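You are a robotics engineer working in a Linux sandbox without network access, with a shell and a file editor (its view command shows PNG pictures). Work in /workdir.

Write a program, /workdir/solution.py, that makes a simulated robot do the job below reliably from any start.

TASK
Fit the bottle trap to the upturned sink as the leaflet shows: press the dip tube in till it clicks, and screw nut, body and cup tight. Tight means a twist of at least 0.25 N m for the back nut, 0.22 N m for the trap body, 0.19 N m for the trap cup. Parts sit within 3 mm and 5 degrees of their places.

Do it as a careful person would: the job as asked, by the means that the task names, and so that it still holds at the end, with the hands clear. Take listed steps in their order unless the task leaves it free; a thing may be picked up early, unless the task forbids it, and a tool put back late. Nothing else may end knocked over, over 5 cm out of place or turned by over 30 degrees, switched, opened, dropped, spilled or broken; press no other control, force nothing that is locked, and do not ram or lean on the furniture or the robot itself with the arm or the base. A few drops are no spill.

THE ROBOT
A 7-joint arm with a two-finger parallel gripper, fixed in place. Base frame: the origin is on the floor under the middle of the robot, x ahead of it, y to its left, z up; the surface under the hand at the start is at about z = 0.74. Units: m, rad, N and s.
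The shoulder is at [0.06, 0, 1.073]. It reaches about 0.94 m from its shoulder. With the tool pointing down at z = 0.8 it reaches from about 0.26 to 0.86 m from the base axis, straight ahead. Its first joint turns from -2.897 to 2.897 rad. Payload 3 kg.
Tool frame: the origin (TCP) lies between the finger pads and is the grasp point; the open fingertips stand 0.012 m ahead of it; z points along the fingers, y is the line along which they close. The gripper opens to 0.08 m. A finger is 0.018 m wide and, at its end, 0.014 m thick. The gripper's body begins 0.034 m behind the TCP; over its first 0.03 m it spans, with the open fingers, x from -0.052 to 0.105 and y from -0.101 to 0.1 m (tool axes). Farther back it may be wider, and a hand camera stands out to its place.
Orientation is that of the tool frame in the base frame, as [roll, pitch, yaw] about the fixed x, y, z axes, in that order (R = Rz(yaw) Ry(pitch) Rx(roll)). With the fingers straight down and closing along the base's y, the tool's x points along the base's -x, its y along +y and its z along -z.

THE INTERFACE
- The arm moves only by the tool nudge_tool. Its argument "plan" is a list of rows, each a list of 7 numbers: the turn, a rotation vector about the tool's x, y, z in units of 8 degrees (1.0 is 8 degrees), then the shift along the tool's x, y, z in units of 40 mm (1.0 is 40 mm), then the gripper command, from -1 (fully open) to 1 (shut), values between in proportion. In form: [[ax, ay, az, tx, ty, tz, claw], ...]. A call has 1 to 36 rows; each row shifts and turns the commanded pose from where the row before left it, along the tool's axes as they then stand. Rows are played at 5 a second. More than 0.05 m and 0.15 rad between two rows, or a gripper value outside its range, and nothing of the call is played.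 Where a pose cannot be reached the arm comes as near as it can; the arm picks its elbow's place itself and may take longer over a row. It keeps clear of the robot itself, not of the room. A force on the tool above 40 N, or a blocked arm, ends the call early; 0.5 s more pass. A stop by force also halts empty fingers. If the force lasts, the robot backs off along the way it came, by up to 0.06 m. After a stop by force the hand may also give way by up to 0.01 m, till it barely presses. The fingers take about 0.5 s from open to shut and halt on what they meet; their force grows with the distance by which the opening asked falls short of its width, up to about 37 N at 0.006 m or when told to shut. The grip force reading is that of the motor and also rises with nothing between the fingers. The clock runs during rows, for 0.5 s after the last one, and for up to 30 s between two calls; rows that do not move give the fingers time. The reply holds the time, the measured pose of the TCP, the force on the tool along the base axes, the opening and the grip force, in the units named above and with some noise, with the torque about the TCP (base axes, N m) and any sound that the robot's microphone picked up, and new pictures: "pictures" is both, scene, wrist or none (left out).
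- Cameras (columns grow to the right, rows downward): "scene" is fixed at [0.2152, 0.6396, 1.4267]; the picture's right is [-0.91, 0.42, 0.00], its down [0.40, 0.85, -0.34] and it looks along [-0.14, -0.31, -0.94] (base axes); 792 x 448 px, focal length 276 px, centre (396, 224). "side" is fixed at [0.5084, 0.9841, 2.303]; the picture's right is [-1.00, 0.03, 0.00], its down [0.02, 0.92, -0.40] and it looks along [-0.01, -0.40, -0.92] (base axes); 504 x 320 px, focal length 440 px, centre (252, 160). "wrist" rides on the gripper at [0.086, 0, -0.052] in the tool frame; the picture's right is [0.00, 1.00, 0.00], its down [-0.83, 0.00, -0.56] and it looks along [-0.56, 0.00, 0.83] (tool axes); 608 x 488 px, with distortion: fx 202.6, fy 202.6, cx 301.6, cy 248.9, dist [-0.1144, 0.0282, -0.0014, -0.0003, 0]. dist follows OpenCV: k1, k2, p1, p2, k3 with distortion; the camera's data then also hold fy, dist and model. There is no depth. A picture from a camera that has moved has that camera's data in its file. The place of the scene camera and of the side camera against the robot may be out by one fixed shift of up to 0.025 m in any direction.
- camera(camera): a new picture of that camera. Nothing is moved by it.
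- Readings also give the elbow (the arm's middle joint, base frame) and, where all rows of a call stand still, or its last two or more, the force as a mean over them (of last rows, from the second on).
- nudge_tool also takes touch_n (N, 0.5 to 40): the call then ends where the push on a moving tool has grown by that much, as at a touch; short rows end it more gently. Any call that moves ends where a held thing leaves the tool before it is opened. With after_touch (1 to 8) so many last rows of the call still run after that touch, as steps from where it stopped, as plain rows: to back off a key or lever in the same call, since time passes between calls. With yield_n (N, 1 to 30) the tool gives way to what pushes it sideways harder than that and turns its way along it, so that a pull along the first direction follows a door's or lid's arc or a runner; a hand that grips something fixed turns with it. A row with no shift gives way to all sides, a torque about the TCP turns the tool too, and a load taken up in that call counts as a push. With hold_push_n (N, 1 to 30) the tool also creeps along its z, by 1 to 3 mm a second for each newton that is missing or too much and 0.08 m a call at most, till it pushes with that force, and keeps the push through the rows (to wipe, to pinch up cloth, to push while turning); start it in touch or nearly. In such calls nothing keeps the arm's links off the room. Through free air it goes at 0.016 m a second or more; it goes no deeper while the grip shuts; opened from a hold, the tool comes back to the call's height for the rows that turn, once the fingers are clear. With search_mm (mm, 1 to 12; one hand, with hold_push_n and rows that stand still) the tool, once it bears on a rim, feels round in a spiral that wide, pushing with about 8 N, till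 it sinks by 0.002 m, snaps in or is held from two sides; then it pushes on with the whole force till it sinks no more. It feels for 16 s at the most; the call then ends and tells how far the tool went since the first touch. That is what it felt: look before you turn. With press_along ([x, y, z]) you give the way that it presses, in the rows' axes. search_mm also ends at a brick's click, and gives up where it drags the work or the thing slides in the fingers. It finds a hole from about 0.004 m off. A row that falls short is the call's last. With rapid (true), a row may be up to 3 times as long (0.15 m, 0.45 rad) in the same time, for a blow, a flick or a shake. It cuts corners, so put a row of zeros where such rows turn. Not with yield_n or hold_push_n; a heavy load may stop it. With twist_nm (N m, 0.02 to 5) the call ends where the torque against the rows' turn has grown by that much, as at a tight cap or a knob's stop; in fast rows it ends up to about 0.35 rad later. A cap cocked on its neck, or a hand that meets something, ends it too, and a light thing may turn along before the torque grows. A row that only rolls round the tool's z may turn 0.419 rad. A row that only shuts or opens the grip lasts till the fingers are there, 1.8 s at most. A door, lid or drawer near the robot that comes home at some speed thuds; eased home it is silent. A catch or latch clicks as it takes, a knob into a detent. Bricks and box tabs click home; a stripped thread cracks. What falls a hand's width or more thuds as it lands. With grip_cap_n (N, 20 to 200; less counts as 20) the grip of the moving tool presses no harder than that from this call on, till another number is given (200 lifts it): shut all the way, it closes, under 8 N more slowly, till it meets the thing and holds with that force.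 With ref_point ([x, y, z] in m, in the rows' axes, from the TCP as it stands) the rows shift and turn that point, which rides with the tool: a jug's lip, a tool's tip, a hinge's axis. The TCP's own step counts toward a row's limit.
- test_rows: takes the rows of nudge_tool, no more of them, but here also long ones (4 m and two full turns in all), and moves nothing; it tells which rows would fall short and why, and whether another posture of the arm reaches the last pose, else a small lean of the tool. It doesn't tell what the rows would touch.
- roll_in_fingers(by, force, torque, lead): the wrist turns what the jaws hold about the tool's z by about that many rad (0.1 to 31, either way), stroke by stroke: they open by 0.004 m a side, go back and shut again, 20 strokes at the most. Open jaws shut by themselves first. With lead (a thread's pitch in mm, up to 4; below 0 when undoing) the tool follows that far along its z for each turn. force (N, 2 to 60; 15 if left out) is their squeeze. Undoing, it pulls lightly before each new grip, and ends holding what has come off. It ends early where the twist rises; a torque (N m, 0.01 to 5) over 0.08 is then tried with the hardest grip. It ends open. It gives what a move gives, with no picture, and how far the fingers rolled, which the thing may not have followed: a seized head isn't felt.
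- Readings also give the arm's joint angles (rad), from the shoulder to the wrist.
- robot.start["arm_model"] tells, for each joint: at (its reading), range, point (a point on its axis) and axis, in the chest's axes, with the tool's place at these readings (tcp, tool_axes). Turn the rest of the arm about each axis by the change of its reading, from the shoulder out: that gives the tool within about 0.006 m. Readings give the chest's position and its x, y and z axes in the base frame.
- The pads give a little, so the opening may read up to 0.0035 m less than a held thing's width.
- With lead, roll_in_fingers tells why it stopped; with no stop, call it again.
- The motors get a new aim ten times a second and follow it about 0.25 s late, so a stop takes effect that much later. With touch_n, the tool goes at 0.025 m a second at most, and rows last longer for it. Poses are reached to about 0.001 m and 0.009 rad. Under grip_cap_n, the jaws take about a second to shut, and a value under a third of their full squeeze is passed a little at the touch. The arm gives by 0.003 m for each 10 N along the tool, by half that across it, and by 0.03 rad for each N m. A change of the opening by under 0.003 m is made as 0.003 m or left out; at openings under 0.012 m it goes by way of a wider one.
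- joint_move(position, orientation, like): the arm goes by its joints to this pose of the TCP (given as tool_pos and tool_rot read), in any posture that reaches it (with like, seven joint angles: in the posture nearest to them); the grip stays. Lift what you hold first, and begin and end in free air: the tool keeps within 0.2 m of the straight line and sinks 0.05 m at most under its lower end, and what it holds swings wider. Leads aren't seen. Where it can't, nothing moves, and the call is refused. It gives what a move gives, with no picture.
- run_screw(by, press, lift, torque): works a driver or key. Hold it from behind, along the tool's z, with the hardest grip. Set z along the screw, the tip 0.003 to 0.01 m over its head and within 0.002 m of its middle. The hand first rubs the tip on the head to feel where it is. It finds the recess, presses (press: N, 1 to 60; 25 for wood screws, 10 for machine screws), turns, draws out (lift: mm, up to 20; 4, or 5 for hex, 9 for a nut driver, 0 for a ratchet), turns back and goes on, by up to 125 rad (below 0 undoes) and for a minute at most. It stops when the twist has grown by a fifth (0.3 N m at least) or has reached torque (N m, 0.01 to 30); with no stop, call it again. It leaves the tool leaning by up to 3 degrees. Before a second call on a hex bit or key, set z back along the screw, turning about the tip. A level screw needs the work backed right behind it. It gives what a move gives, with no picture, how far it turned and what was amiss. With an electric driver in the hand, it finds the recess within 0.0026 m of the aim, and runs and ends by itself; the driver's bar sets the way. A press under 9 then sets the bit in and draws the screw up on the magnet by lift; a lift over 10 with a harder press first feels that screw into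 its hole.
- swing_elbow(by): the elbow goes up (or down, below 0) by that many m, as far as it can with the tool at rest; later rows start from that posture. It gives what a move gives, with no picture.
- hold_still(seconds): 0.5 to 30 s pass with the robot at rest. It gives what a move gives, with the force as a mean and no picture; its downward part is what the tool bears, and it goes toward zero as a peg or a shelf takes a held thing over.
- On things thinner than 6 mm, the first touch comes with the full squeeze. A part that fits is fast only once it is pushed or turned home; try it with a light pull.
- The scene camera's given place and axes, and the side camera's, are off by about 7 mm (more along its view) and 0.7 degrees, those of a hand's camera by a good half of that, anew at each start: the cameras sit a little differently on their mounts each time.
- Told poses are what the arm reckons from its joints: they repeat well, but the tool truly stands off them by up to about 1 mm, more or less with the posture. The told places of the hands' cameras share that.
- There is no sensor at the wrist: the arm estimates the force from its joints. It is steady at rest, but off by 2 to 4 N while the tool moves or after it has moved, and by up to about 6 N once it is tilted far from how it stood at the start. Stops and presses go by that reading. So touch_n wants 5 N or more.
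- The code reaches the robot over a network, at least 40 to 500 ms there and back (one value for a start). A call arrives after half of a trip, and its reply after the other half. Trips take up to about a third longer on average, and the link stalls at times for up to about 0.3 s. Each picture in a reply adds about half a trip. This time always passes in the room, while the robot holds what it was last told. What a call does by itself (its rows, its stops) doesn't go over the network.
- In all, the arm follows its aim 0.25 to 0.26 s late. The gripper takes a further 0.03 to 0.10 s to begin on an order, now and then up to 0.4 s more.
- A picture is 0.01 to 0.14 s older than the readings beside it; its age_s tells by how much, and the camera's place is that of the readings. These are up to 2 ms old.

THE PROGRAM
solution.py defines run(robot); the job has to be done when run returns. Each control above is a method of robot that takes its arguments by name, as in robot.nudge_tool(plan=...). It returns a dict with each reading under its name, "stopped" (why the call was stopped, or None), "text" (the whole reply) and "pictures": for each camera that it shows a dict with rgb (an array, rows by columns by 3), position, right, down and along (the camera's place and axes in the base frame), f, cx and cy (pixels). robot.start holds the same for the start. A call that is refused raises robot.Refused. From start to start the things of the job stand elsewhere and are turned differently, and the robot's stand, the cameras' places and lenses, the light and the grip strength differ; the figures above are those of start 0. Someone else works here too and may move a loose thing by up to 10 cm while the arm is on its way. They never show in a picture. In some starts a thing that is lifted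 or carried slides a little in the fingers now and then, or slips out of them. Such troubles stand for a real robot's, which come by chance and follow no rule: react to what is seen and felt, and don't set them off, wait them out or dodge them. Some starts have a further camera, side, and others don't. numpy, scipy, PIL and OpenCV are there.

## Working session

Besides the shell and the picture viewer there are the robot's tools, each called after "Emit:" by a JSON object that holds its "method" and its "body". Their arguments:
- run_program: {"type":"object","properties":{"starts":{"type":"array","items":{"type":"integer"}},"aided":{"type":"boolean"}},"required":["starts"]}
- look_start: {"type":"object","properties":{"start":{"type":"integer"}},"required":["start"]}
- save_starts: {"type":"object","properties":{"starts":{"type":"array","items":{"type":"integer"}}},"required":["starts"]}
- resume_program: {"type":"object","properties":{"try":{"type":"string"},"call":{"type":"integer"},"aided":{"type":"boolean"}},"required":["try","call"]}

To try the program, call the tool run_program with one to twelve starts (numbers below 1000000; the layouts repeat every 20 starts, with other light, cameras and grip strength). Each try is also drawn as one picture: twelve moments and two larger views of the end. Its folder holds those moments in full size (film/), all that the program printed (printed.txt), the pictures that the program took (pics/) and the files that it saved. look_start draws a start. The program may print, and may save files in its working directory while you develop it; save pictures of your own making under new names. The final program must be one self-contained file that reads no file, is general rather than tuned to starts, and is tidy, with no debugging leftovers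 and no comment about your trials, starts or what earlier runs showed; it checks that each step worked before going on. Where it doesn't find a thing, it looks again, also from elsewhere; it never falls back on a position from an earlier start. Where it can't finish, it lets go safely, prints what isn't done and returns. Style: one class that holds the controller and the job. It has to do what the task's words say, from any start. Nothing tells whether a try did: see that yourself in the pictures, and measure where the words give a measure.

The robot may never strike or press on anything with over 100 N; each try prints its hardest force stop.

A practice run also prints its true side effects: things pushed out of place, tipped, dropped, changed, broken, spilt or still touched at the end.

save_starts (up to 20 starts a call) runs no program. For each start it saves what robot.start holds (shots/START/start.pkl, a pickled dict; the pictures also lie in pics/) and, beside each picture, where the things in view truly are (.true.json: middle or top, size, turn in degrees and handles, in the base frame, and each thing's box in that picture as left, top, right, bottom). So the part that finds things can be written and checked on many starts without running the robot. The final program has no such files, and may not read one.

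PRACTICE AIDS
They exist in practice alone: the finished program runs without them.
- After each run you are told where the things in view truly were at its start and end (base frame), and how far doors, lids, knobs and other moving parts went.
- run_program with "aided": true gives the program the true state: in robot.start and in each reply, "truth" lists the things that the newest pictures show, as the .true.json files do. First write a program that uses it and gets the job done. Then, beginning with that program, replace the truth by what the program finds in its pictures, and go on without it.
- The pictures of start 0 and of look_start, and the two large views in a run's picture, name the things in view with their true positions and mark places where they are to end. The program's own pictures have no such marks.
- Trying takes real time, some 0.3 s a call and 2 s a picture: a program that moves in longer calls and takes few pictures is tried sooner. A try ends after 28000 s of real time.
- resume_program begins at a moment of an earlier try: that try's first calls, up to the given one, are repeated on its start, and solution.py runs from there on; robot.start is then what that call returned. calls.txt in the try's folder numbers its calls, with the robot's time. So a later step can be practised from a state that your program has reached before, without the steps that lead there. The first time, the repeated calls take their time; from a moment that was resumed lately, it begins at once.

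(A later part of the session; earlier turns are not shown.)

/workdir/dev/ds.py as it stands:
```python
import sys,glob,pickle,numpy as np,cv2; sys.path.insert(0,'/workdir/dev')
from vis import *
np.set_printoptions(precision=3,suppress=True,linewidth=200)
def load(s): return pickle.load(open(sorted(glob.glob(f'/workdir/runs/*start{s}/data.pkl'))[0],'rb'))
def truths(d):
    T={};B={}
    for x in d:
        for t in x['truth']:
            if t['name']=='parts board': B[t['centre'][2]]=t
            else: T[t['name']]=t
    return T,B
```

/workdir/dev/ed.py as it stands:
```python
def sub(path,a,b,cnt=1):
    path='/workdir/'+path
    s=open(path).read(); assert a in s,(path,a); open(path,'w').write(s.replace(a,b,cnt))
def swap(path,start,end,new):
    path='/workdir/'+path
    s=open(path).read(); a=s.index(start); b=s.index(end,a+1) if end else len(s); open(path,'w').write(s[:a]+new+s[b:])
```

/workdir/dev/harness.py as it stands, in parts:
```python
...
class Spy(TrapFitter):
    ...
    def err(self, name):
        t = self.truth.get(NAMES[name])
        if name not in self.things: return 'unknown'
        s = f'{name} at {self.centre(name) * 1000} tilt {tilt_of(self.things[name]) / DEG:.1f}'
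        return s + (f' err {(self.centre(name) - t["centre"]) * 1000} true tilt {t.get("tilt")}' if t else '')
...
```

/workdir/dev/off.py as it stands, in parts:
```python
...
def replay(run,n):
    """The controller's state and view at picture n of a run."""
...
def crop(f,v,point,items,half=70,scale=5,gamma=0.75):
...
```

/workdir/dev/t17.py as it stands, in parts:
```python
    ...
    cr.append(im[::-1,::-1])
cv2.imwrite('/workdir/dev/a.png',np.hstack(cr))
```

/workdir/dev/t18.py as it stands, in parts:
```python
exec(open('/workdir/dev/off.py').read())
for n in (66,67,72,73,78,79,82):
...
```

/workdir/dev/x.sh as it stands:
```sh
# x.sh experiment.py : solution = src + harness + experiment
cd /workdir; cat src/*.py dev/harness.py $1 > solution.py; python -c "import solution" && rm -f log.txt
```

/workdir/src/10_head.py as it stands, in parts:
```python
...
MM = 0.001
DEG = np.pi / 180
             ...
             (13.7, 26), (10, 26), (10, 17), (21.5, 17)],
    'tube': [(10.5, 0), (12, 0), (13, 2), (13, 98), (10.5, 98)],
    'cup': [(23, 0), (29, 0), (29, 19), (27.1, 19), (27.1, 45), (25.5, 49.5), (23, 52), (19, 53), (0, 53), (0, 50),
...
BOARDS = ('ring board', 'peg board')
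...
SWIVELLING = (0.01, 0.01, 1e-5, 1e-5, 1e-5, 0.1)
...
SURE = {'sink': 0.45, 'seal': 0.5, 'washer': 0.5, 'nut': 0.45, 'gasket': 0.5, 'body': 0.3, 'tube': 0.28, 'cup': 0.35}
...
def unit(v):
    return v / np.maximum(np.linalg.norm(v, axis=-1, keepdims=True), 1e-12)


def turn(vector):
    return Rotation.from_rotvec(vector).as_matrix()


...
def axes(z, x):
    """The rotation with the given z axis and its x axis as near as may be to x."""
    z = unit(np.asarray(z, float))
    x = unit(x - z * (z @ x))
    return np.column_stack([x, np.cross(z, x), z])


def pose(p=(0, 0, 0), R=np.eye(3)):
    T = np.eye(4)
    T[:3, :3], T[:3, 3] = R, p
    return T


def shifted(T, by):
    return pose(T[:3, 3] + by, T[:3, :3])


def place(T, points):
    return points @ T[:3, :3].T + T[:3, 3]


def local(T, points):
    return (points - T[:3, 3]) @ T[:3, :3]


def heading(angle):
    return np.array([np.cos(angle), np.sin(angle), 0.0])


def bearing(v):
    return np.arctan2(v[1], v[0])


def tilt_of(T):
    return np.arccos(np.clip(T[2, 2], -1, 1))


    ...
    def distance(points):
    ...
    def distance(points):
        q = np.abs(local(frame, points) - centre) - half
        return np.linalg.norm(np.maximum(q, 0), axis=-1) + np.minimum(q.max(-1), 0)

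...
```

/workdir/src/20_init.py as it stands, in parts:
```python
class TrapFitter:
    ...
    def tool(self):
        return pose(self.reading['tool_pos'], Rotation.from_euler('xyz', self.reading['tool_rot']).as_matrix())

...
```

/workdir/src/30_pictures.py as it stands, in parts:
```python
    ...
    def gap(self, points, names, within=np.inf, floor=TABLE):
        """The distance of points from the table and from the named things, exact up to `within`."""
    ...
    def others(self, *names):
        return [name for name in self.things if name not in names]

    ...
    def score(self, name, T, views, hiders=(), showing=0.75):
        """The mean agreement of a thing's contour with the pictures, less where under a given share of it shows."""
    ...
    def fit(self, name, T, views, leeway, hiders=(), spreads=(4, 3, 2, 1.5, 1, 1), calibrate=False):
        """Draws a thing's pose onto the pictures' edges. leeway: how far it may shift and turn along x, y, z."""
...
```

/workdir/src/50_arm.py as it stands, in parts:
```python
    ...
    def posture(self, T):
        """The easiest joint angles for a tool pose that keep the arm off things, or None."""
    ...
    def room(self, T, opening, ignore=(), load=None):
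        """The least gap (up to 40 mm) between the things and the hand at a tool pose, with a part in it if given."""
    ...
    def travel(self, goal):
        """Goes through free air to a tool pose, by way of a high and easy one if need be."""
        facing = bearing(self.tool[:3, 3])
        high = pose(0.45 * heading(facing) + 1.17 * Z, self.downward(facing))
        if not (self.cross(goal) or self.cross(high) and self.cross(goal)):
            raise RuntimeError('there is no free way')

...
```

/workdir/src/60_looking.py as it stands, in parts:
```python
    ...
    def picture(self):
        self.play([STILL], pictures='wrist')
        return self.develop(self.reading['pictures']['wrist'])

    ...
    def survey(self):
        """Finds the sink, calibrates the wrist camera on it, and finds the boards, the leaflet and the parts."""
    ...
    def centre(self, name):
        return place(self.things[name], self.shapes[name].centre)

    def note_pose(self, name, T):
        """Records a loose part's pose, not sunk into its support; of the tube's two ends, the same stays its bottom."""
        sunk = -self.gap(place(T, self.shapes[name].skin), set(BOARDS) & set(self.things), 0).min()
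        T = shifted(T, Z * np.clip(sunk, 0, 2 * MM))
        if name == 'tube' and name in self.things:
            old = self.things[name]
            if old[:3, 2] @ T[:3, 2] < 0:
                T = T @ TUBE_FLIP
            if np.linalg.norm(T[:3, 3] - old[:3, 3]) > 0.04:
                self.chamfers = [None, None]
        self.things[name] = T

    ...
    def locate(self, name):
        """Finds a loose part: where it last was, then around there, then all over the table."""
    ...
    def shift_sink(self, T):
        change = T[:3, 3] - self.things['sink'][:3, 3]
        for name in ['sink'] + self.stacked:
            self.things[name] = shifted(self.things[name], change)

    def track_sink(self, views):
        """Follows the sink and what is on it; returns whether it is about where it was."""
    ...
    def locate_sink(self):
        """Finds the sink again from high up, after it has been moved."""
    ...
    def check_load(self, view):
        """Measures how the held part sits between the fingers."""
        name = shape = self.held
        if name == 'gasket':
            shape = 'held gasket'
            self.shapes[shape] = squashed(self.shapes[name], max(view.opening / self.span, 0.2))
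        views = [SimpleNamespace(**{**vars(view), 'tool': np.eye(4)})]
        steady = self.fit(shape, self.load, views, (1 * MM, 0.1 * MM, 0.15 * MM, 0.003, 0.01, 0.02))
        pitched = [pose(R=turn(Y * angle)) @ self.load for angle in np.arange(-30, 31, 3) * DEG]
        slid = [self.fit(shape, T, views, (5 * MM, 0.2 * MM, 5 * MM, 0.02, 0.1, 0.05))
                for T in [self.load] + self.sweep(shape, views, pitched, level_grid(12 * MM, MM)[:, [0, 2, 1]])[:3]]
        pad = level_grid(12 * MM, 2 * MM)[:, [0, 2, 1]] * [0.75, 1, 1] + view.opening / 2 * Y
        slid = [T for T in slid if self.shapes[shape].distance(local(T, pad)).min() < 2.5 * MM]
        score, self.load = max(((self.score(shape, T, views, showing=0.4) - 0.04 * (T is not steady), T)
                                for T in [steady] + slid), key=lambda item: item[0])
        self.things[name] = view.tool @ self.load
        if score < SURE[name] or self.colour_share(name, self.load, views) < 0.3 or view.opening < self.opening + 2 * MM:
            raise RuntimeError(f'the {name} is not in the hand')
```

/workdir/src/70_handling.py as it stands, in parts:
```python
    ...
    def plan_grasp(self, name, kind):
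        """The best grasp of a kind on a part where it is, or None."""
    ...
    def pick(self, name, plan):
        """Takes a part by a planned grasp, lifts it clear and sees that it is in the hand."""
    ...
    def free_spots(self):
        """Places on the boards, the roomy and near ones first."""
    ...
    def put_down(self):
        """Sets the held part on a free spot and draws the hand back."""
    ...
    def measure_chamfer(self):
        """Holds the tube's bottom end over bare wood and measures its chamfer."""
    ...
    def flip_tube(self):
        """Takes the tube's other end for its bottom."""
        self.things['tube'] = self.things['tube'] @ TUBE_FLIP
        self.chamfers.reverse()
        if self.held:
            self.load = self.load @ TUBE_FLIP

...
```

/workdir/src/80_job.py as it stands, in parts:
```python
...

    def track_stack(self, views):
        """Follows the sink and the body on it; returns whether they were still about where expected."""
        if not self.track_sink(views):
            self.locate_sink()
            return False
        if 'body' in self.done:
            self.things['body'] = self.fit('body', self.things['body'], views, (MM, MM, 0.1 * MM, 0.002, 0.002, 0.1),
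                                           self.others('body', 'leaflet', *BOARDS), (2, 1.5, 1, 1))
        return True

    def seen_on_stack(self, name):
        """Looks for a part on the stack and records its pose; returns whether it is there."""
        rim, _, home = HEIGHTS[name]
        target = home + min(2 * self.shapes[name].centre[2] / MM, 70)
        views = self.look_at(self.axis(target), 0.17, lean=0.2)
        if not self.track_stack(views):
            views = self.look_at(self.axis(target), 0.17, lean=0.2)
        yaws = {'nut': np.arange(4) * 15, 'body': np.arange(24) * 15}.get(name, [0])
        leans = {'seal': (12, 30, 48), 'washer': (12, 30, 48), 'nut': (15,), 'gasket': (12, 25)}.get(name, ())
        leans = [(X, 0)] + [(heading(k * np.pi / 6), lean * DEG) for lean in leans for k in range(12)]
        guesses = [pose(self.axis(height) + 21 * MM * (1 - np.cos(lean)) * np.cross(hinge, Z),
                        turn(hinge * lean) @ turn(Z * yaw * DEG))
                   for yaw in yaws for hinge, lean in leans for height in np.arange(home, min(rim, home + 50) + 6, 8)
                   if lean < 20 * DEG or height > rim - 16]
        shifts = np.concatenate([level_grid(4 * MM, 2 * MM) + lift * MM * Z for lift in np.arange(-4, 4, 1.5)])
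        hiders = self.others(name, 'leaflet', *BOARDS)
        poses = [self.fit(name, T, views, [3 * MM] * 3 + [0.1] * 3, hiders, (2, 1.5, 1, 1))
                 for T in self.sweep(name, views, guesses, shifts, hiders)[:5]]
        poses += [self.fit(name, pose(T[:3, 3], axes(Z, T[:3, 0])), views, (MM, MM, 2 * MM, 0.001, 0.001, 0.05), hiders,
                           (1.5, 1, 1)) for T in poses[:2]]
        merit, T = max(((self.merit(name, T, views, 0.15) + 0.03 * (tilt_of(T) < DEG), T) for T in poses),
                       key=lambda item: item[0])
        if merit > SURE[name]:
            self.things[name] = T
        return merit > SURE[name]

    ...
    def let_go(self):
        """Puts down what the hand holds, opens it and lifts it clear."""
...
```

```bash
cd /workdir; cat > /tmp/p.py <<'EOF'
import sys; sys.path.insert(0,'/workdir/dev')
from ed import sub, swap
sub('src/10_head.py', "'tube': [(10.5, 0), (12, 0), (13, 2), (13, 98), (10.5, 98)]", "'tube': [(10.5, 0), (11.9, 0), (12.85, 2), (12.85, 98), (10.5, 98)]")
sub('src/60_looking.py', "(1 * MM, 0.1 * MM, 0.15 * MM, 0.003, 0.01, 0.02))", "(1 * MM, 0.1 * MM, 0.1 * MM, 0.003, 0.001, 0.02))")
sub('src/60_looking.py', '''        slid = [T for T in slid if self.shapes[shape].distance(local(T, pad)).min() < 2.5 * MM]
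''', '''        ends = np.array([0 * Z, 2 * self.shapes[shape].centre[2] * Z])
        slid = [T for T in slid if self.shapes[shape].distance(local(T, pad)).min() < 2.5 * MM
                and (np.linalg.norm(place(T, ends) - place(steady, ends), axis=1).max() > 2 * MM + 0.025 * ends[1, 2]
                     or tilt_of(np.linalg.inv(T) @ steady) > 4 * DEG)]
''')
swap('src/60_looking.py', "    def note_pose(", "        if name == 'tube' and name in self.things:", '''    def note_pose(self, name, T):
        """Records a loose part's pose, at rest on its support; of the tube's two ends, the same stays its bottom."""
        shape, way = self.shapes[name], T[:3, 2]
        level = unit(way * Z if abs(way[2]) > 0.5 else way * (X + Y))
        if level @ way > np.cos(2.5 * DEG) and (name != 'body' or way[2] > 0.5):
            R = axes(level, T[:3, 0])
            T = pose(place(T, shape.centre) - R @ shape.centre, R)
        sunk = -self.gap(place(T, shape.skin), set(BOARDS) & set(self.things), 3 * MM).min()
        T = shifted(T, Z * np.clip(sunk, -MM, MM) * (sunk > -2 * MM))
''')
swap('src/80_job.py', "    def track_stack(", "    def seen_on_stack", '''    def track_stack(self, views):
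        """Follows the sink, or the body once that is on it; returns whether it was still about where expected."""
        if 'body' not in self.done:
            found = self.track_sink(views)
        else:
            old, hiders = self.things['body'], self.others('body', 'leaflet', *BOARDS)
            T = self.fit('body', old, views, SWIVELLING, hiders, (3, 2, 1.5, 1, 1))
            found = self.score('body', T, views, hiders, 0.1) > SURE['body']
            if found and (self.held != 'tube' or np.linalg.norm((T - old)[:3, 3]) > 3 * MM):
                self.shift_sink(shifted(self.things['sink'], (T - old)[:3, 3]))
                self.things['body'] = T
        if not found:
            self.locate_sink()
        return found

''')
EOF
python /tmp/p.py; cat > dev/e1.py <<'EOF'

def run(robot):
    f = Spy(robot); f.survey()
    for k in range(2):
        try:
            f.locate('tube'); plan = f.plan_grasp('tube', 'fitting')
            if not plan and not k:
                f.flip_tube(); plan = f.plan_grasp('tube', 'fitting')
            if not plan: print('no plan'); return
            f.pick('tube', plan); c = f.measure_chamfer()
            print('pic', f.npic, 'chamfer %.2f' % c, f.err('tube'))
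            for spot in f.free_spots()[:20]:
                options = [pose(spot + 0.045 * Z - 0.11 * heading(a), turn(Z * (a - bearing(local(f.load, f.mount[:3, 3])) + np.pi))) @ np.linalg.inv(f.load) for a in bearing(spot) + np.array([0, .5, -.5, 1, -1])]
                options = [T for T in options if f.room(T, f.opening, load=f.load) > 0.02 and f.posture(T) is not None]
                if options:
                    f.travel(options[0]); f.check_load(f.picture()); print('pic', f.npic, 'upright', f.err('tube')); break
            if k: return
            f.flip_tube(); f.put_down()
        except RuntimeError as e:
            print(e); f.let_go()
EOF
sh dev/x.sh dev/e1.py
```

```text
(no output)
```

Emit:
{"method": "run_program", "body": {"starts": [1,2,3,4,5,7,8,9], "aided": true}}

```text
start 1: the program ran to its end; ended at 175 s after 77 calls; force stops 0; side effects: tr tube is still touched; picture: runs/038_start1/film.png
truly, at the start (base frame, m): upturned steel sink middle [0.382, 0.369, 0.807], turned 142.0 degrees; rubber seal middle [0.246, 0.601, 0.762], turned -46.0 degrees; plastic washer middle [0.17, 0.681, 0.762], turned -46.0 degrees; stepped gasket middle [0.12, 0.592, 0.757], turned -108.0 degrees; back nut middle [0.168, 0.794, 0.756], turned 81.0 degrees; trap body middle [0.844, 0.218, 0.771], turned 3.0 degrees; dip tube middle [0.575, 0.177, 0.765], turned 63.0 degrees; trap cup middle [0.695, 0.176, 0.778], turned 64.0 degrees; parts board middle [0.632, 0.189, 0.761], turned -44.0 degrees
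truly, at the end (base frame, m): upturned steel sink middle [0.382, 0.369, 0.807], turned 142.0 degrees; rubber seal middle [0.246, 0.601, 0.762], turned -46.0 degrees; plastic washer middle [0.17, 0.681, 0.762], turned -46.0 degrees; stepped gasket middle [0.12, 0.592, 0.757], turned -108.0 degrees; back nut middle [0.168, 0.794, 0.756], turned 81.0 degrees; trap body middle [0.844, 0.218, 0.771], turned 3.0 degrees; dip tube middle [0.468, 0.09, 0.846], turned -113.0 degrees; trap cup middle [0.745, 0.222, 0.778], turned 65.0 degrees; parts board middle [0.632, 0.189, 0.761], turned -44.0 degrees
pic 19 chamfer 1.46 tube at [729.8  42.2 859.7] tilt 79.2 err [-0.2  0.2  0.7] true tilt 79
pic 20 upright tube at [467.9  90.2 846.4] tilt 0.4 err [-0.1 -0.8  0.4] true tilt 1
pic 26 chamfer 0.11 tube at [414.7 147.4 865.7] tilt 71.7 err [-0.3  0.4  0.7] true tilt 108
pic 27 upright tube at [467.9  89.9 845.6] tilt 0.6 err [-0.1 -0.1 -0.4] true tilt 179

start 2: the program ran to its end; ended at 139 s after 70 calls; force stops 0; side effects: tr tube is still touched; picture: runs/038_start2/film.png
truly, at the start (base frame, m): upturned steel sink middle [0.371, 0.442, 0.807], turned -45.0 degrees; rubber seal middle [0.149, 0.628, 0.762], turned -51.0 degrees; plastic washer middle [0.08, 0.713, 0.762], turned -51.0 degrees; stepped gasket middle [0.205, 0.706, 0.757], turned 142.0 degrees; back nut middle [0.245, 0.611, 0.759], turned 132.0 degrees; trap body middle [0.517, 0.331, 0.772], turned -142.0 degrees; dip tube middle [0.542, 0.235, 0.764], turned -159.0 degrees; trap cup middle [0.728, 0.204, 0.778], turned -89.0 degrees; parts board middle [0.598, 0.216, 0.761], turned -45.0 degrees
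truly, at the end (base frame, m): upturned steel sink middle [0.371, 0.442, 0.807], turned -45.0 degrees; rubber seal middle [0.149, 0.628, 0.762], turned -51.0 degrees; plastic washer middle [0.08, 0.713, 0.762], turned -51.0 degrees; stepped gasket middle [0.205, 0.706, 0.757], turned 142.0 degrees; back nut middle [0.245, 0.611, 0.759], turned 132.0 degrees; trap body middle [0.517, 0.331, 0.772], turned -142.0 degrees; dip tube middle [0.514, 0.041, 0.846], turned -164.0 degrees; trap cup middle [0.728, 0.204, 0.778], turned -89.0 degrees; parts board middle [0.598, 0.216, 0.761], turned -45.0 degrees
the held thing left the tool; the commanded pose is now the measured one
pic 27 chamfer -0.01 tube at [698.2  65.1 867.7] tilt 68.5 err [ 0.2 -0.9  0.7] true tilt 111
pic 28 upright tube at [513.3  40.5 846.1] tilt 0.6 err [-0.7 -0.5  0.1] true tilt 179

start 3: the program ran to its end; ended at 185 s after 80 calls; force stops 0; side effects: tr tube is still touched; picture: runs/038_start3/film.png
truly, at the start (base frame, m): upturned steel sink middle [0.513, 0.371, 0.807], turned -41.0 degrees; rubber seal middle [0.326, 0.552, 0.762], turned -51.0 degrees; plastic washer middle [0.257, 0.638, 0.762], turned -51.0 degrees; stepped gasket middle [0.189, 0.577, 0.757], turned -38.0 degrees; back nut middle [0.312, 0.438, 0.757], turned 35.0 degrees; trap body middle [0.936, 0.147, 0.77], turned -64.0 degrees; dip tube middle [0.647, 0.189, 0.765], turned -42.0 degrees; trap cup middle [0.821, 0.216, 0.778], turned -11.0 degrees; parts board middle [0.28, 0.586, 0.75], turned -51.0 degrees
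truly, at the end (base frame, m): upturned steel sink middle [0.513, 0.371, 0.807], turned -41.0 degrees; rubber seal middle [0.326, 0.552, 0.762], turned -51.0 degrees; plastic washer middle [0.257, 0.638, 0.762], turned -51.0 degrees; stepped gasket middle [0.189, 0.577, 0.757], turned -38.0 degrees; back nut middle [0.312, 0.438, 0.757], turned 35.0 degrees; trap body middle [0.936, 0.147, 0.77], turned -64.0 degrees; dip tube middle [0.563, 0.074, 0.846], turned -117.0 degrees; trap cup middle [0.821, 0.216, 0.778], turned -11.0 degrees; parts board middle [0.733, 0.164, 0.761], turned -45.0 degrees
pic 23 chamfer 0.04 tube at [839.7  -0.7 868.8] tilt 67.6 err [ 0.7  1.3 -0.2] true tilt 113
pic 24 upright tube at [563.7  74.1 846.4] tilt 0.1 err [ 0.7  1.1 -0.6] true tilt 180
pic 30 chamfer 0.72 tube at [433.8 152.2 868. ] tilt 68.4 err [-0.2  0.2  0. ] true tilt 68
pic 31 upright tube at [563.1  74.8 846.5] tilt 0.3 err [0.1 0.8 0.5] true tilt 1

start 4: the program ran to its end; ended at 75 s after 32 calls; force stops 0; side effects: none; picture: runs/038_start4/film.png
truly, at the start (base frame, m): upturned steel sink middle [0.347, 0.353, 0.807], turned 55.0 degrees; rubber seal middle [0.149, 0.583, 0.762], turned -55.0 degrees; plastic washer middle [0.086, 0.674, 0.762], turned -55.0 degrees; stepped gasket middle [0.122, 0.733, 0.757], turned 123.0 degrees; back nut middle [0.236, 0.702, 0.756], turned -76.0 degrees; trap body middle [0.501, 0.156, 0.777], turned -10.0 degrees; dip tube middle [0.613, 0.233, 0.765], turned -11.0 degrees; trap cup middle [0.692, 0.185, 0.778], turned -53.0 degrees; parts board middle [0.105, 0.62, 0.75], turned -55.0 degrees
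truly, at the end (base frame, m): upturned steel sink middle [0.347, 0.353, 0.807], turned 55.0 degrees; rubber seal middle [0.149, 0.583, 0.762], turned -55.0 degrees; plastic washer middle [0.086, 0.674, 0.762], turned -55.0 degrees; stepped gasket middle [0.122, 0.733, 0.757], turned 123.0 degrees; back nut middle [0.236, 0.702, 0.756], turned -76.0 degrees; trap body middle [0.501, 0.156, 0.777], turned -10.0 degrees; dip tube middle [0.613, 0.233, 0.765], turned -11.0 degrees; trap cup middle [0.692, 0.185, 0.778], turned -53.0 degrees; parts board middle [0.577, 0.137, 0.761], turned -39.0 degrees; leaflet middle [0.627, 0.523, 0.873], turned -45.0 degrees
no plan

start 5: the program ran to its end; ended at 151 s after 74 calls; force stops 0; side effects: tr tube is still touched; picture: runs/038_start5/film.png
truly, at the start (base frame, m): upturned steel sink middle [0.455, 0.368, 0.807], turned 126.0 degrees; rubber seal middle [0.288, 0.592, 0.762], turned -44.0 degrees; plastic washer middle [0.209, 0.669, 0.762], turned -44.0 degrees; stepped gasket middle [0.162, 0.593, 0.757], turned -137.0 degrees; back nut middle [0.228, 0.788, 0.759], turned -104.0 degrees; trap body middle [0.644, 0.18, 0.777], turned 86.0 degrees; dip tube middle [0.696, 0.302, 0.765], turned -40.0 degrees; trap cup middle [0.77, 0.211, 0.778], turned -175.0 degrees; parts board middle [0.238, 0.62, 0.75], turned -44.0 degrees; leaflet middle [0.624, 0.678, 0.873], turned -31.0 degrees
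truly, at the end (base frame, m): upturned steel sink middle [0.455, 0.368, 0.807], turned 126.0 degrees; rubber seal middle [0.288, 0.592, 0.762], turned -44.0 degrees; plastic washer middle [0.209, 0.669, 0.762], turned -44.0 degrees; stepped gasket middle [0.162, 0.593, 0.757], turned -137.0 degrees; back nut middle [0.228, 0.788, 0.759], turned -104.0 degrees; trap body middle [0.644, 0.18, 0.778], turned 86.0 degrees; dip tube middle [0.592, -0.011, 0.846], turned -168.0 degrees; trap cup middle [0.77, 0.211, 0.778], turned -175.0 degrees; parts board middle [0.688, 0.154, 0.761], turned -48.0 degrees
pic 19 chamfer 0.90 tube at [642.8 379.8 863.4] tilt 74.5 err [-0.2 -0.2  0.4] true tilt 75
pic 20 upright tube at [591.  -11.9 846.1] tilt 0.1 err [-0.   0.1  0.1] true tilt 0
pic 26 chamfer -0.03 tube at [710.4 -71.8 868.5] tilt 67.1 err [0.4 0.2 0.5] true tilt 113
pic 27 upright tube at [590.6 -11.3 846.1] tilt 0.5 err [-1.4 -0.3  0.1] true tilt 180

start 7: the program ran to its end; ended at 165 s after 79 calls; force stops 0; side effects: tr tube is still touched; picture: runs/038_start7/film.png
truly, at the start (base frame, m): upturned steel sink middle [0.298, 0.383, 0.807], turned -46.0 degrees; rubber seal middle [0.165, 0.65, 0.762], turned -49.0 degrees; plastic washer middle [0.093, 0.734, 0.762], turned -49.0 degrees; stepped gasket middle [0.154, 0.834, 0.757], turned -139.0 degrees; back nut middle [0.26, 0.758, 0.755], turned 59.0 degrees; trap body middle [0.537, 0.299, 0.777], turned -77.0 degrees; dip tube middle [0.774, 0.214, 0.764], turned -161.0 degrees; trap cup middle [0.687, 0.189, 0.778], turned -137.0 degrees
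truly, at the end (base frame, m): upturned steel sink middle [0.298, 0.383, 0.807], turned -46.0 degrees; rubber seal middle [0.165, 0.65, 0.762], turned -49.0 degrees; plastic washer middle [0.093, 0.734, 0.762], turned -49.0 degrees; stepped gasket middle [0.154, 0.834, 0.757], turned -139.0 degrees; back nut middle [0.26, 0.758, 0.755], turned 59.0 degrees; trap body middle [0.537, 0.299, 0.777], turned -77.0 degrees; dip tube middle [0.477, 0.082, 0.845], turned -161.0 degrees; trap cup middle [0.687, 0.189, 0.778], turned -137.0 degrees; parts board middle [0.605, 0.214, 0.761], turned -42.0 degrees
pic 19 chamfer 0.02 tube at [743.8  77.6 868.4] tilt 68.5 err [-0.2  0.6  0.4] true tilt 112
pic 20 upright tube at [477.   80.9 845.9] tilt 0.5 err [-0.  -1.1 -0.1] true tilt 179
pic 26 chamfer 0.99 tube at [466.5 388.9 868.6] tilt 68.1 err [-0.5 -0.1 -0.4] true tilt 68
pic 27 upright tube at [476.6  81.7 845.7] tilt 0.3 err [-0.4 -0.3  0.7] true tilt 1

start 8: the program ran to its end; ended at 159 s after 70 calls; force stops 0; side effects: tr tube is still touched; picture: runs/038_start8/film.png
truly, at the start (base frame, m): upturned steel sink middle [0.473, 0.375, 0.807], turned -44.0 degrees; rubber seal middle [0.3, 0.54, 0.762], turned -47.0 degrees; plastic washer middle [0.226, 0.621, 0.762], turned -47.0 degrees; stepped gasket middle [0.183, 0.512, 0.757], turned 4.0 degrees; back nut middle [0.376, 0.654, 0.758], turned 138.0 degrees; trap body middle [0.643, 0.257, 0.771], turned 77.0 degrees; dip tube middle [0.636, 0.115, 0.765], turned 91.0 degrees; trap cup middle [0.75, 0.106, 0.778], turned 148.0 degrees; parts board middle [0.252, 0.57, 0.75], turned -47.0 degrees
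truly, at the end (base frame, m): upturned steel sink middle [0.473, 0.375, 0.807], turned -44.0 degrees; rubber seal middle [0.3, 0.54, 0.762], turned -47.0 degrees; plastic washer middle [0.226, 0.621, 0.762], turned -47.0 degrees; stepped gasket middle [0.183, 0.512, 0.757], turned 4.0 degrees; back nut middle [0.376, 0.654, 0.758], turned 138.0 degrees; trap body middle [0.643, 0.257, 0.771], turned 77.0 degrees; dip tube middle [0.512, 0.04, 0.845], turned -114.0 degrees; trap cup middle [0.75, 0.106, 0.778], turned 148.0 degrees; parts board middle [0.704, 0.11, 0.761], turned -45.0 degrees
pic 19 chamfer 0.58 tube at [417.9 191.  862.2] tilt 75.6 err [-0.1 -0.   1.2] true tilt 110
pic 20 upright tube at [512.1  39.9 846. ] tilt 0.1 err [-0.9 -0.1  1. ] true tilt 175
pic 26 chamfer 1.01 tube at [419.3 190.5 866.9] tilt 70.7 err [-0.7 -0.5 -0.1] true tilt 70
pic 27 upright tube at [511.9  40.1 845.8] tilt 0.1 err [-0.1  0.1  0.8] true tilt 0

start 9: the program ran to its end; ended at 168 s after 75 calls; force stops 0; side effects: tr tube is still touched; picture: runs/038_start9/film.png
truly, at the start (base frame, m): upturned steel sink middle [0.394, 0.44, 0.807], turned -47.0 degrees; rubber seal middle [0.201, 0.597, 0.762], turned -51.0 degrees; plastic washer middle [0.132, 0.683, 0.762], turned -51.0 degrees; stepped gasket middle [0.182, 0.734, 0.757], turned 54.0 degrees; back nut middle [0.302, 0.634, 0.759], turned -71.0 degrees; trap body middle [0.513, 0.237, 0.775], turned -9.0 degrees; dip tube middle [0.648, 0.248, 0.765], turned 106.0 degrees; trap cup middle [0.767, 0.205, 0.778], turned -17.0 degrees; parts board middle [0.155, 0.63, 0.75], turned -51.0 degrees
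truly, at the end (base frame, m): upturned steel sink middle [0.394, 0.44, 0.807], turned -47.0 degrees; rubber seal middle [0.201, 0.597, 0.762], turned -51.0 degrees; plastic washer middle [0.132, 0.683, 0.762], turned -51.0 degrees; stepped gasket middle [0.182, 0.734, 0.757], turned 54.0 degrees; back nut middle [0.302, 0.634, 0.759], turned -71.0 degrees; trap body middle [0.513, 0.237, 0.775], turned -9.0 degrees; dip tube middle [0.526, 0.003, 0.846], turned -122.0 degrees; trap cup middle [0.767, 0.205, 0.778], turned -17.0 degrees; parts board middle [0.628, 0.171, 0.761], turned -52.0 degrees
pic 19 chamfer 0.26 tube at [558.3 377.  859.5] tilt 78.8 err [0.3 1.  0.5] true tilt 101
pic 20 upright tube at [555.4  48.2 845.9] tilt 0.1 err [ 1.4  0.2 -0.1] true tilt 180
pic 26 chamfer 1.52 tube at [648.3 -47.8 866.6] tilt 70.7 err [ 0.3  0.2 -0.4] true tilt 70
pic 27 upright tube at [527.6   3.5 846. ] tilt 0.2 err [ 1.6  0.5 -0. ] true tilt 0
```

```bash
cd /workdir; sed -n '/> pick tube/,/confirm_loose = /p' runs/038_start2/log.txt | head -42 | cut -c1-250; echo; grep -h 'check_load' runs/038_start8/log.txt runs/038_start9/log.txt runs/038_start1/log.txt | cut -c1-220
```

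```text
[32 67s]  > pick tube plan(cost 0.8 slant 63 h 91 op 42 skew 0)
[33 69s]    . nudge 1  p [538.3 227.4 890.2] e [ 0.1 -0.1 -0.2] F [0.6 1.5 0.1] tz 0.12 op 42.1 j7 -0.77  
[34 72s]    . joint 0  p [564.  180.9 832.7] e [0.3 0.3 0.5] F [ 1.3  1.4 -1.2] tz 0.05 op 42.1 j7 0.89  
[35 73s]    . nudge 2  p [564.5 180.6 803. ] e [ 0.8 -0.   0.8] F [1.6 0.1 1.9] tz 0.08 op 42.1 j7 0.85  
[36 74s]    . nudge 1 {'pictures': 'wrist'} p [563.5 180.4 802.1] e [-0.2 -0.2 -0.1] F [2.2 0.8 1.6] tz 0.16 op 42.1 j7 0.85  
[37 77s]    . nudge 11 {'touch_n': 8} p [558.7 193.4 773.1] e [ 0.1  0.2 -0.6] F [1.7 0.9 0.8] tz -0.02 op 42.1 j7 0.82  
[38 78s]    . nudge 4 {'touch_n': 8} p [557.8 195.1 769. ] e [-0.2  0.2 -1.2] F [ 1.7  0.2 -0.2] tz 0.02 op 42.1 j7 0.82  
[39 80s]    . nudge 1  p [558.3 195.1 769.6] e [ 0.3  0.2 -0.6] F [1.5 0.1 0.2] tz 0.00 op 23.2 j7 0.82  
[40 82s]    . nudge 6  p [558.  194.6 809.3] e [ 0.  -0.3 -0.9] F [ 0.8  0.1 -0.8] tz -0.16 op 23.2 j7 0.87  
[41 82s]    . nudge 1 {'pictures': 'wrist'} p [558.2 194.7 809.2] e [ 0.2 -0.2 -1. ] F [ 0.7  0.1 -0.9] tz -0.16 op 23.2 j7 0.87  
[41 82s]    < check_load view = None tube at [542.7 233.9 804.5] tilt 89.9 err [ 0.7 -1.1  1.5] true tilt 90 load [79.2 -0.3 45.5] axis [-89.1   0.5 -45.4] (0s)
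[41 82s]  < pick = None  (11s)
[41 82s]  > measure_chamfer
[42 84s]    . nudge 2  p [558.3 194.8 869.1] e [ 0.1  0.1 -0.1] F [-0.9 -0.1  1.3] tz -0.29 op 23.2 j7 0.96  
[43 89s]    . joint 0  p [627.   61.5 884.9] e [0. 0. 0.] F [0.1 0.2 0.8] tz 0.09 op 0.0 j7 -2.27 stopped: the held thing left the tool; the commanded pose is now the measured one 
[43 89s]  < measure_chamfer = RAISED RuntimeError('the held thing left the tool; the commanded pose is now the measured one')  (7s)
[43 89s]  > let_go
[44 90s]    . nudge 1  p [626.8  61.8 884.8] e [-0.2  0.3 -0.1] F [0.  0.2 0.4] tz 0.11 op 14.0 j7 -2.26  
[45 92s]    . nudge 6  p [626.9  61.7 924.5] e [-0.1  0.2 -0.4] F [-0.1 -0.5  0.1] tz -0.21 op 14.0 j7 -2.29  
[45 92s]  < let_go = None  (1s)
[45 92s]  > locate tube
[45 92s]    > confirm_loose tube [542.7 233.9 804.5]
[46 94s]      . joint 0  p [538.2 226.9 930.3] e [-0.2  0.3 -0.3] F [ 1.9 -0.6  0.9] tz 0.09 op 14.0 j7 -0.75  
[47 95s]      . nudge 1 {'pictures': 'wrist'} p [538.5 226.7 930.4] e [ 0.1  0.1 -0.2] F [ 1.8 -0.5  0.8] tz 0.06 op 14.0 j7 -0.75  
[48 98s]      . joint 0  p [534.9 236.4 930.9] e [ 0.1 -0.4  0.3] F [ 0.6  0.4 -0.9] tz 0.10 op 14.0 j7 0.86  
[49 99s]      . nudge 1 {'pictures': 'wrist'} p [534.9 236.4 930.9] e [ 0.1 -0.4  0.3] F [ 0.6  0.4 -1. ] tz 0.07 op 14.0 j7 0.85  
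[49 99s]      < match tube = [0.143,[500.6 302.9 763.3]]  (1s)
[49 99s]    < confirm_loose = False tube at [542.7 233.9 804.5] tilt 89.9 err [-75.3 171.9  40.5] true tilt 90 (5s)
[57 113s]  > pick tube plan(cost 0.1 slant 63 h 90 op 42 skew 0)
[58 114s]    . nudge 1  p [611.5  67.2 888.2] e [-0.1 -0.6 -0.1] F [1.9 0.6 0.7] tz 0.04 op 42.1 j7 0.79  
[59 116s]    . joint 0  p [662.8  27.2 829.4] e [ 0.1 -0.  -0. ] F [ 1.3  0.6 -0.6] tz 0.15 op 42.1 j7 0.49  
[60 117s]    . nudge 2  p [662.5  27.4 798.8] e [-0.2  0.2 -0.6] F [0.8 1.2 0.8] tz 0.15 op 42.1 j7 0.47  
[61 118s]    . nudge 1 {'pictures': 'wrist'} p [662.6  27.4 799. ] e [-0.1  0.2 -0.4] F [0.8 1.3 1. ] tz 0.16 op 42.1 j7 0.47  
[62 121s]    . nudge 11 {'touch_n': 8} p [650.3  36.6 771.5] e [-0.4  0.   0.6] F [1.3 1.6 1.5] tz 0.25 op 42.1 j7 0.47  
[63 123s]    . nudge 5 {'touch_n': 8} p [649.2  38.3 768.1] e [-0.1  0.6  0.8] F [0.9 0.5 0.8] tz 0.23 op 42.1 j7 0.47  
[64 124s]    . nudge 1  p [649.2  38.3 768.1] e [-0.1  0.6  0.8] F [1.  0.6 0.8] tz 0.24 op 23.2 j7 0.47  
[65 126s]    . nudge 6  p [648.5  38.3 807.6] e [-0.8  0.6  0.3] F [ 0.6  1.2 -1. ] tz -0.13 op 23.2 j7 0.48  
[66 127s]    . nudge 1 {'pictures': 'wrist'} p [648.5  38.3 807.4] e [-0.8  0.6  0.1] F [ 0.6  1.1 -1. ] tz -0.14 op 23.2 j7 0.48  
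[66 127s]    < check_load view = None tube at [617.3  62.8 803.7] tilt 89.9 err [ 0.3 -0.2  0.7] true tilt 90 load [77.3 -0.7 43.5] axis [-89.1   1.4 -45.4] (0s)
[66 127s]  < pick = None  (11s)
[66 127s]  > measure_chamfer
[67 133s]    . joint 0  p [662.9  62.4 885.7] e [ 0.1 -0.3 -0.4] F [0.5 1.4 0.8] tz 0.14 op 23.2 j7 -3.03  

[41 98s]    < check_load view = None tube at [635.3 113.6 805.9] tilt 95.1 err [-0.7 -1.4  0.9] true tilt 90 load [79.8  0.1 41.4] axis [-92.7  -0.3 -37.6] (0s)
[43 102s]    < check_load view = None tube at [417.9 191.  862.2] tilt 75.6 err [-0.1 -0.   1.2] true tilt 110 load [79.7  0.2 41.4] axis [-92.7  -0.5 -37.6] (0s)
[45 108s]  < check_load view = None tube at [512.1  39.9 846. ] tilt 0.1 err [-0.9 -0.1  1. ] true tilt 175 load [79.7  0.3 41.4] axis [-92.7  -0.7 -37.6] (0s)
[48 115s]    < check_load view = None tube at [594.2 106.9 793. ] tilt 71.2 err [-2.8 -2.1  0. ] true tilt 95 load [-11.1   4.5  23.1] axis [99.4 -9.3  5.7] (0s)
[66 145s]    < check_load view = None tube at [600.1 114.8 803.3] tilt 90.1 err [ 0.1 -0.2  0.3] true tilt 90 load [78.8 -0.2 49.5] axis [-89.1   0.3 -45.4] (0s)
[68 153s]    < check_load view = None tube at [419.3 190.5 866.9] tilt 70.7 err [-0.7 -0.5 -0.1] true tilt 70 load [78.8 -0.6 49.5] axis [-89.1   0.9 -45.4] (0s)
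[70 158s]  < check_load view = None tube at [511.9  40.1 845.8] tilt 0.1 err [-0.1  0.1  0.8] true tilt 0 load [78.8 -0.7 49.5] axis [-89.1   0.9 -45.4] (0s)
[41 96s]    < check_load view = None tube at [648.9 249.2 804.5] tilt 90.2 err [0.9 1.2 0.5] true tilt 90 load [83.7  0.5 32.3] axis [-95.6  -0.9 -29.2] (0s)
[44 101s]    < check_load view = None tube at [558.3 377.  859.5] tilt 78.8 err [0.3 1.  0.5] true tilt 101 load [83.8  0.9 32.3] axis [-95.6  -1.7 -29.2] (0s)
[48 110s]  < check_load view = None tube at [555.4  48.2 845.9] tilt 0.1 err [ 1.4  0.2 -0.1] true tilt 180 load [83.6  1.1 32.3] axis [-95.6  -2.1 -29.2] (0s)
[50 117s]    < check_load view = None tube at [601.9  86.2 795. ] tilt 90.1 err [ 0.9  0.2 -0. ] true tilt 90 load [-10.3  -0.8   3.6] axis [95.6  1.8 29.2] (0s)
[70 155s]    < check_load view = None tube at [601.7  90.9 803.4] tilt 90.2 err [ 0.7 -0.1 -0.6] true tilt 90 load [79.4 -0.3 49.1] axis [-89.1   0.4 -45.4] (0s)
[73 162s]    < check_load view = None tube at [648.3 -47.8 866.6] tilt 70.7 err [ 0.3  0.2 -0.4] true tilt 70 load [79.4 -0.6 49.1] axis [-89.1   1.  -45.4] (0s)
[75 168s]  < check_load view = None tube at [527.6   3.5 846. ] tilt 0.2 err [ 1.6  0.5 -0. ] true tilt 0 load [79.2 -0.5 49.1] axis [-89.1   0.7 -45.4] (0s)
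[41 100s]    < check_load view = None tube at [577.8 180.3 804.3] tilt 90.1 err [ 0.8 -0.7  0.3] true tilt 90 load [83.5  0.3 32. ] axis [-95.6  -0.7 -29.2] (0s)
[43 107s]    < check_load view = None tube at [729.8  42.2 859.7] tilt 79.2 err [-0.2  0.2  0.7] true tilt 79 load [83.4 -0.4 32. ] axis [-95.6   0.8 -29.2] (0s)
[47 115s]  < check_load view = None tube at [467.9  90.2 846.4] tilt 0.4 err [-0.1 -0.8  0.4] true tilt 1 load [83.3 -0.7 32. ] axis [-95.6   1.4 -29.2] (0s)
[51 122s]    < check_load view = None tube at [544.8 169.3 794.7] tilt 89.8 err [0.8 0.3 0.7] true tilt 90 load [-10.5  -0.1   3.4] axis [95.6  0.2 29.2] (0s)
[71 158s]    < check_load view = None tube at [544.5 168.4 804.1] tilt 90.0 err [0.5 0.4 0.1] true tilt 90 load [77.8 -0.7 45.6] axis [-89.1   1.4 -45.4] (0s)
[73 165s]    < check_load view = None tube at [414.7 147.4 865.7] tilt 71.7 err [-0.3  0.4  0.7] true tilt 108 load [77.7 -1.1 45.6] axis [-89.1   2.  -45.4] (0s)
[77 174s]  < check_load view = None tube at [467.9  89.9 845.6] tilt 0.6 err [-0.1 -0.1 -0.4] true tilt 179 load [77.6 -0.5 45.6] axis [-89.1   1.  -45.4] (0s)
```

```bash
cd /workdir; cat > dev/t19.py <<'EOF'
exec(open('/workdir/dev/off.py').read())
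ims=[]
for run,n in (('038_start8',18),('038_start8',19),('038_start8',21)):
    f,v=replay(run,n); T0=v.tool@f.load
    hv=SimpleNamespace(**{**vars(v),'tool':np.eye(4)})
    s0=f.score('tube',f.fit('tube',f.load,[hv],(1*MM,0.1*MM,0.1*MM,0.003,0.001,0.02)),[hv],showing=0.4)
    f.check_load(v); print(n,s0,f.score('tube',f.load,[hv],showing=0.4),v.opening)
    T=f.things['tube']; f.things={}
    ims.append(crop(f,v,place(T,49*MM*Z),[('tube',T0,(0,0,255)),('tube',T,(0,255,0))],half=150,scale=3)[:,200:700])
cv2.imwrite('/workdir/dev/a.png',np.hstack(ims))
EOF
python dev/t19.py
```

```text
18 0.3609335123949981 0.4245612331362461 0.0246
19 0.701880258638735 0.701880258638735 0.0246
21 0.3738137293627306 0.5658841779700741 0.0246
```

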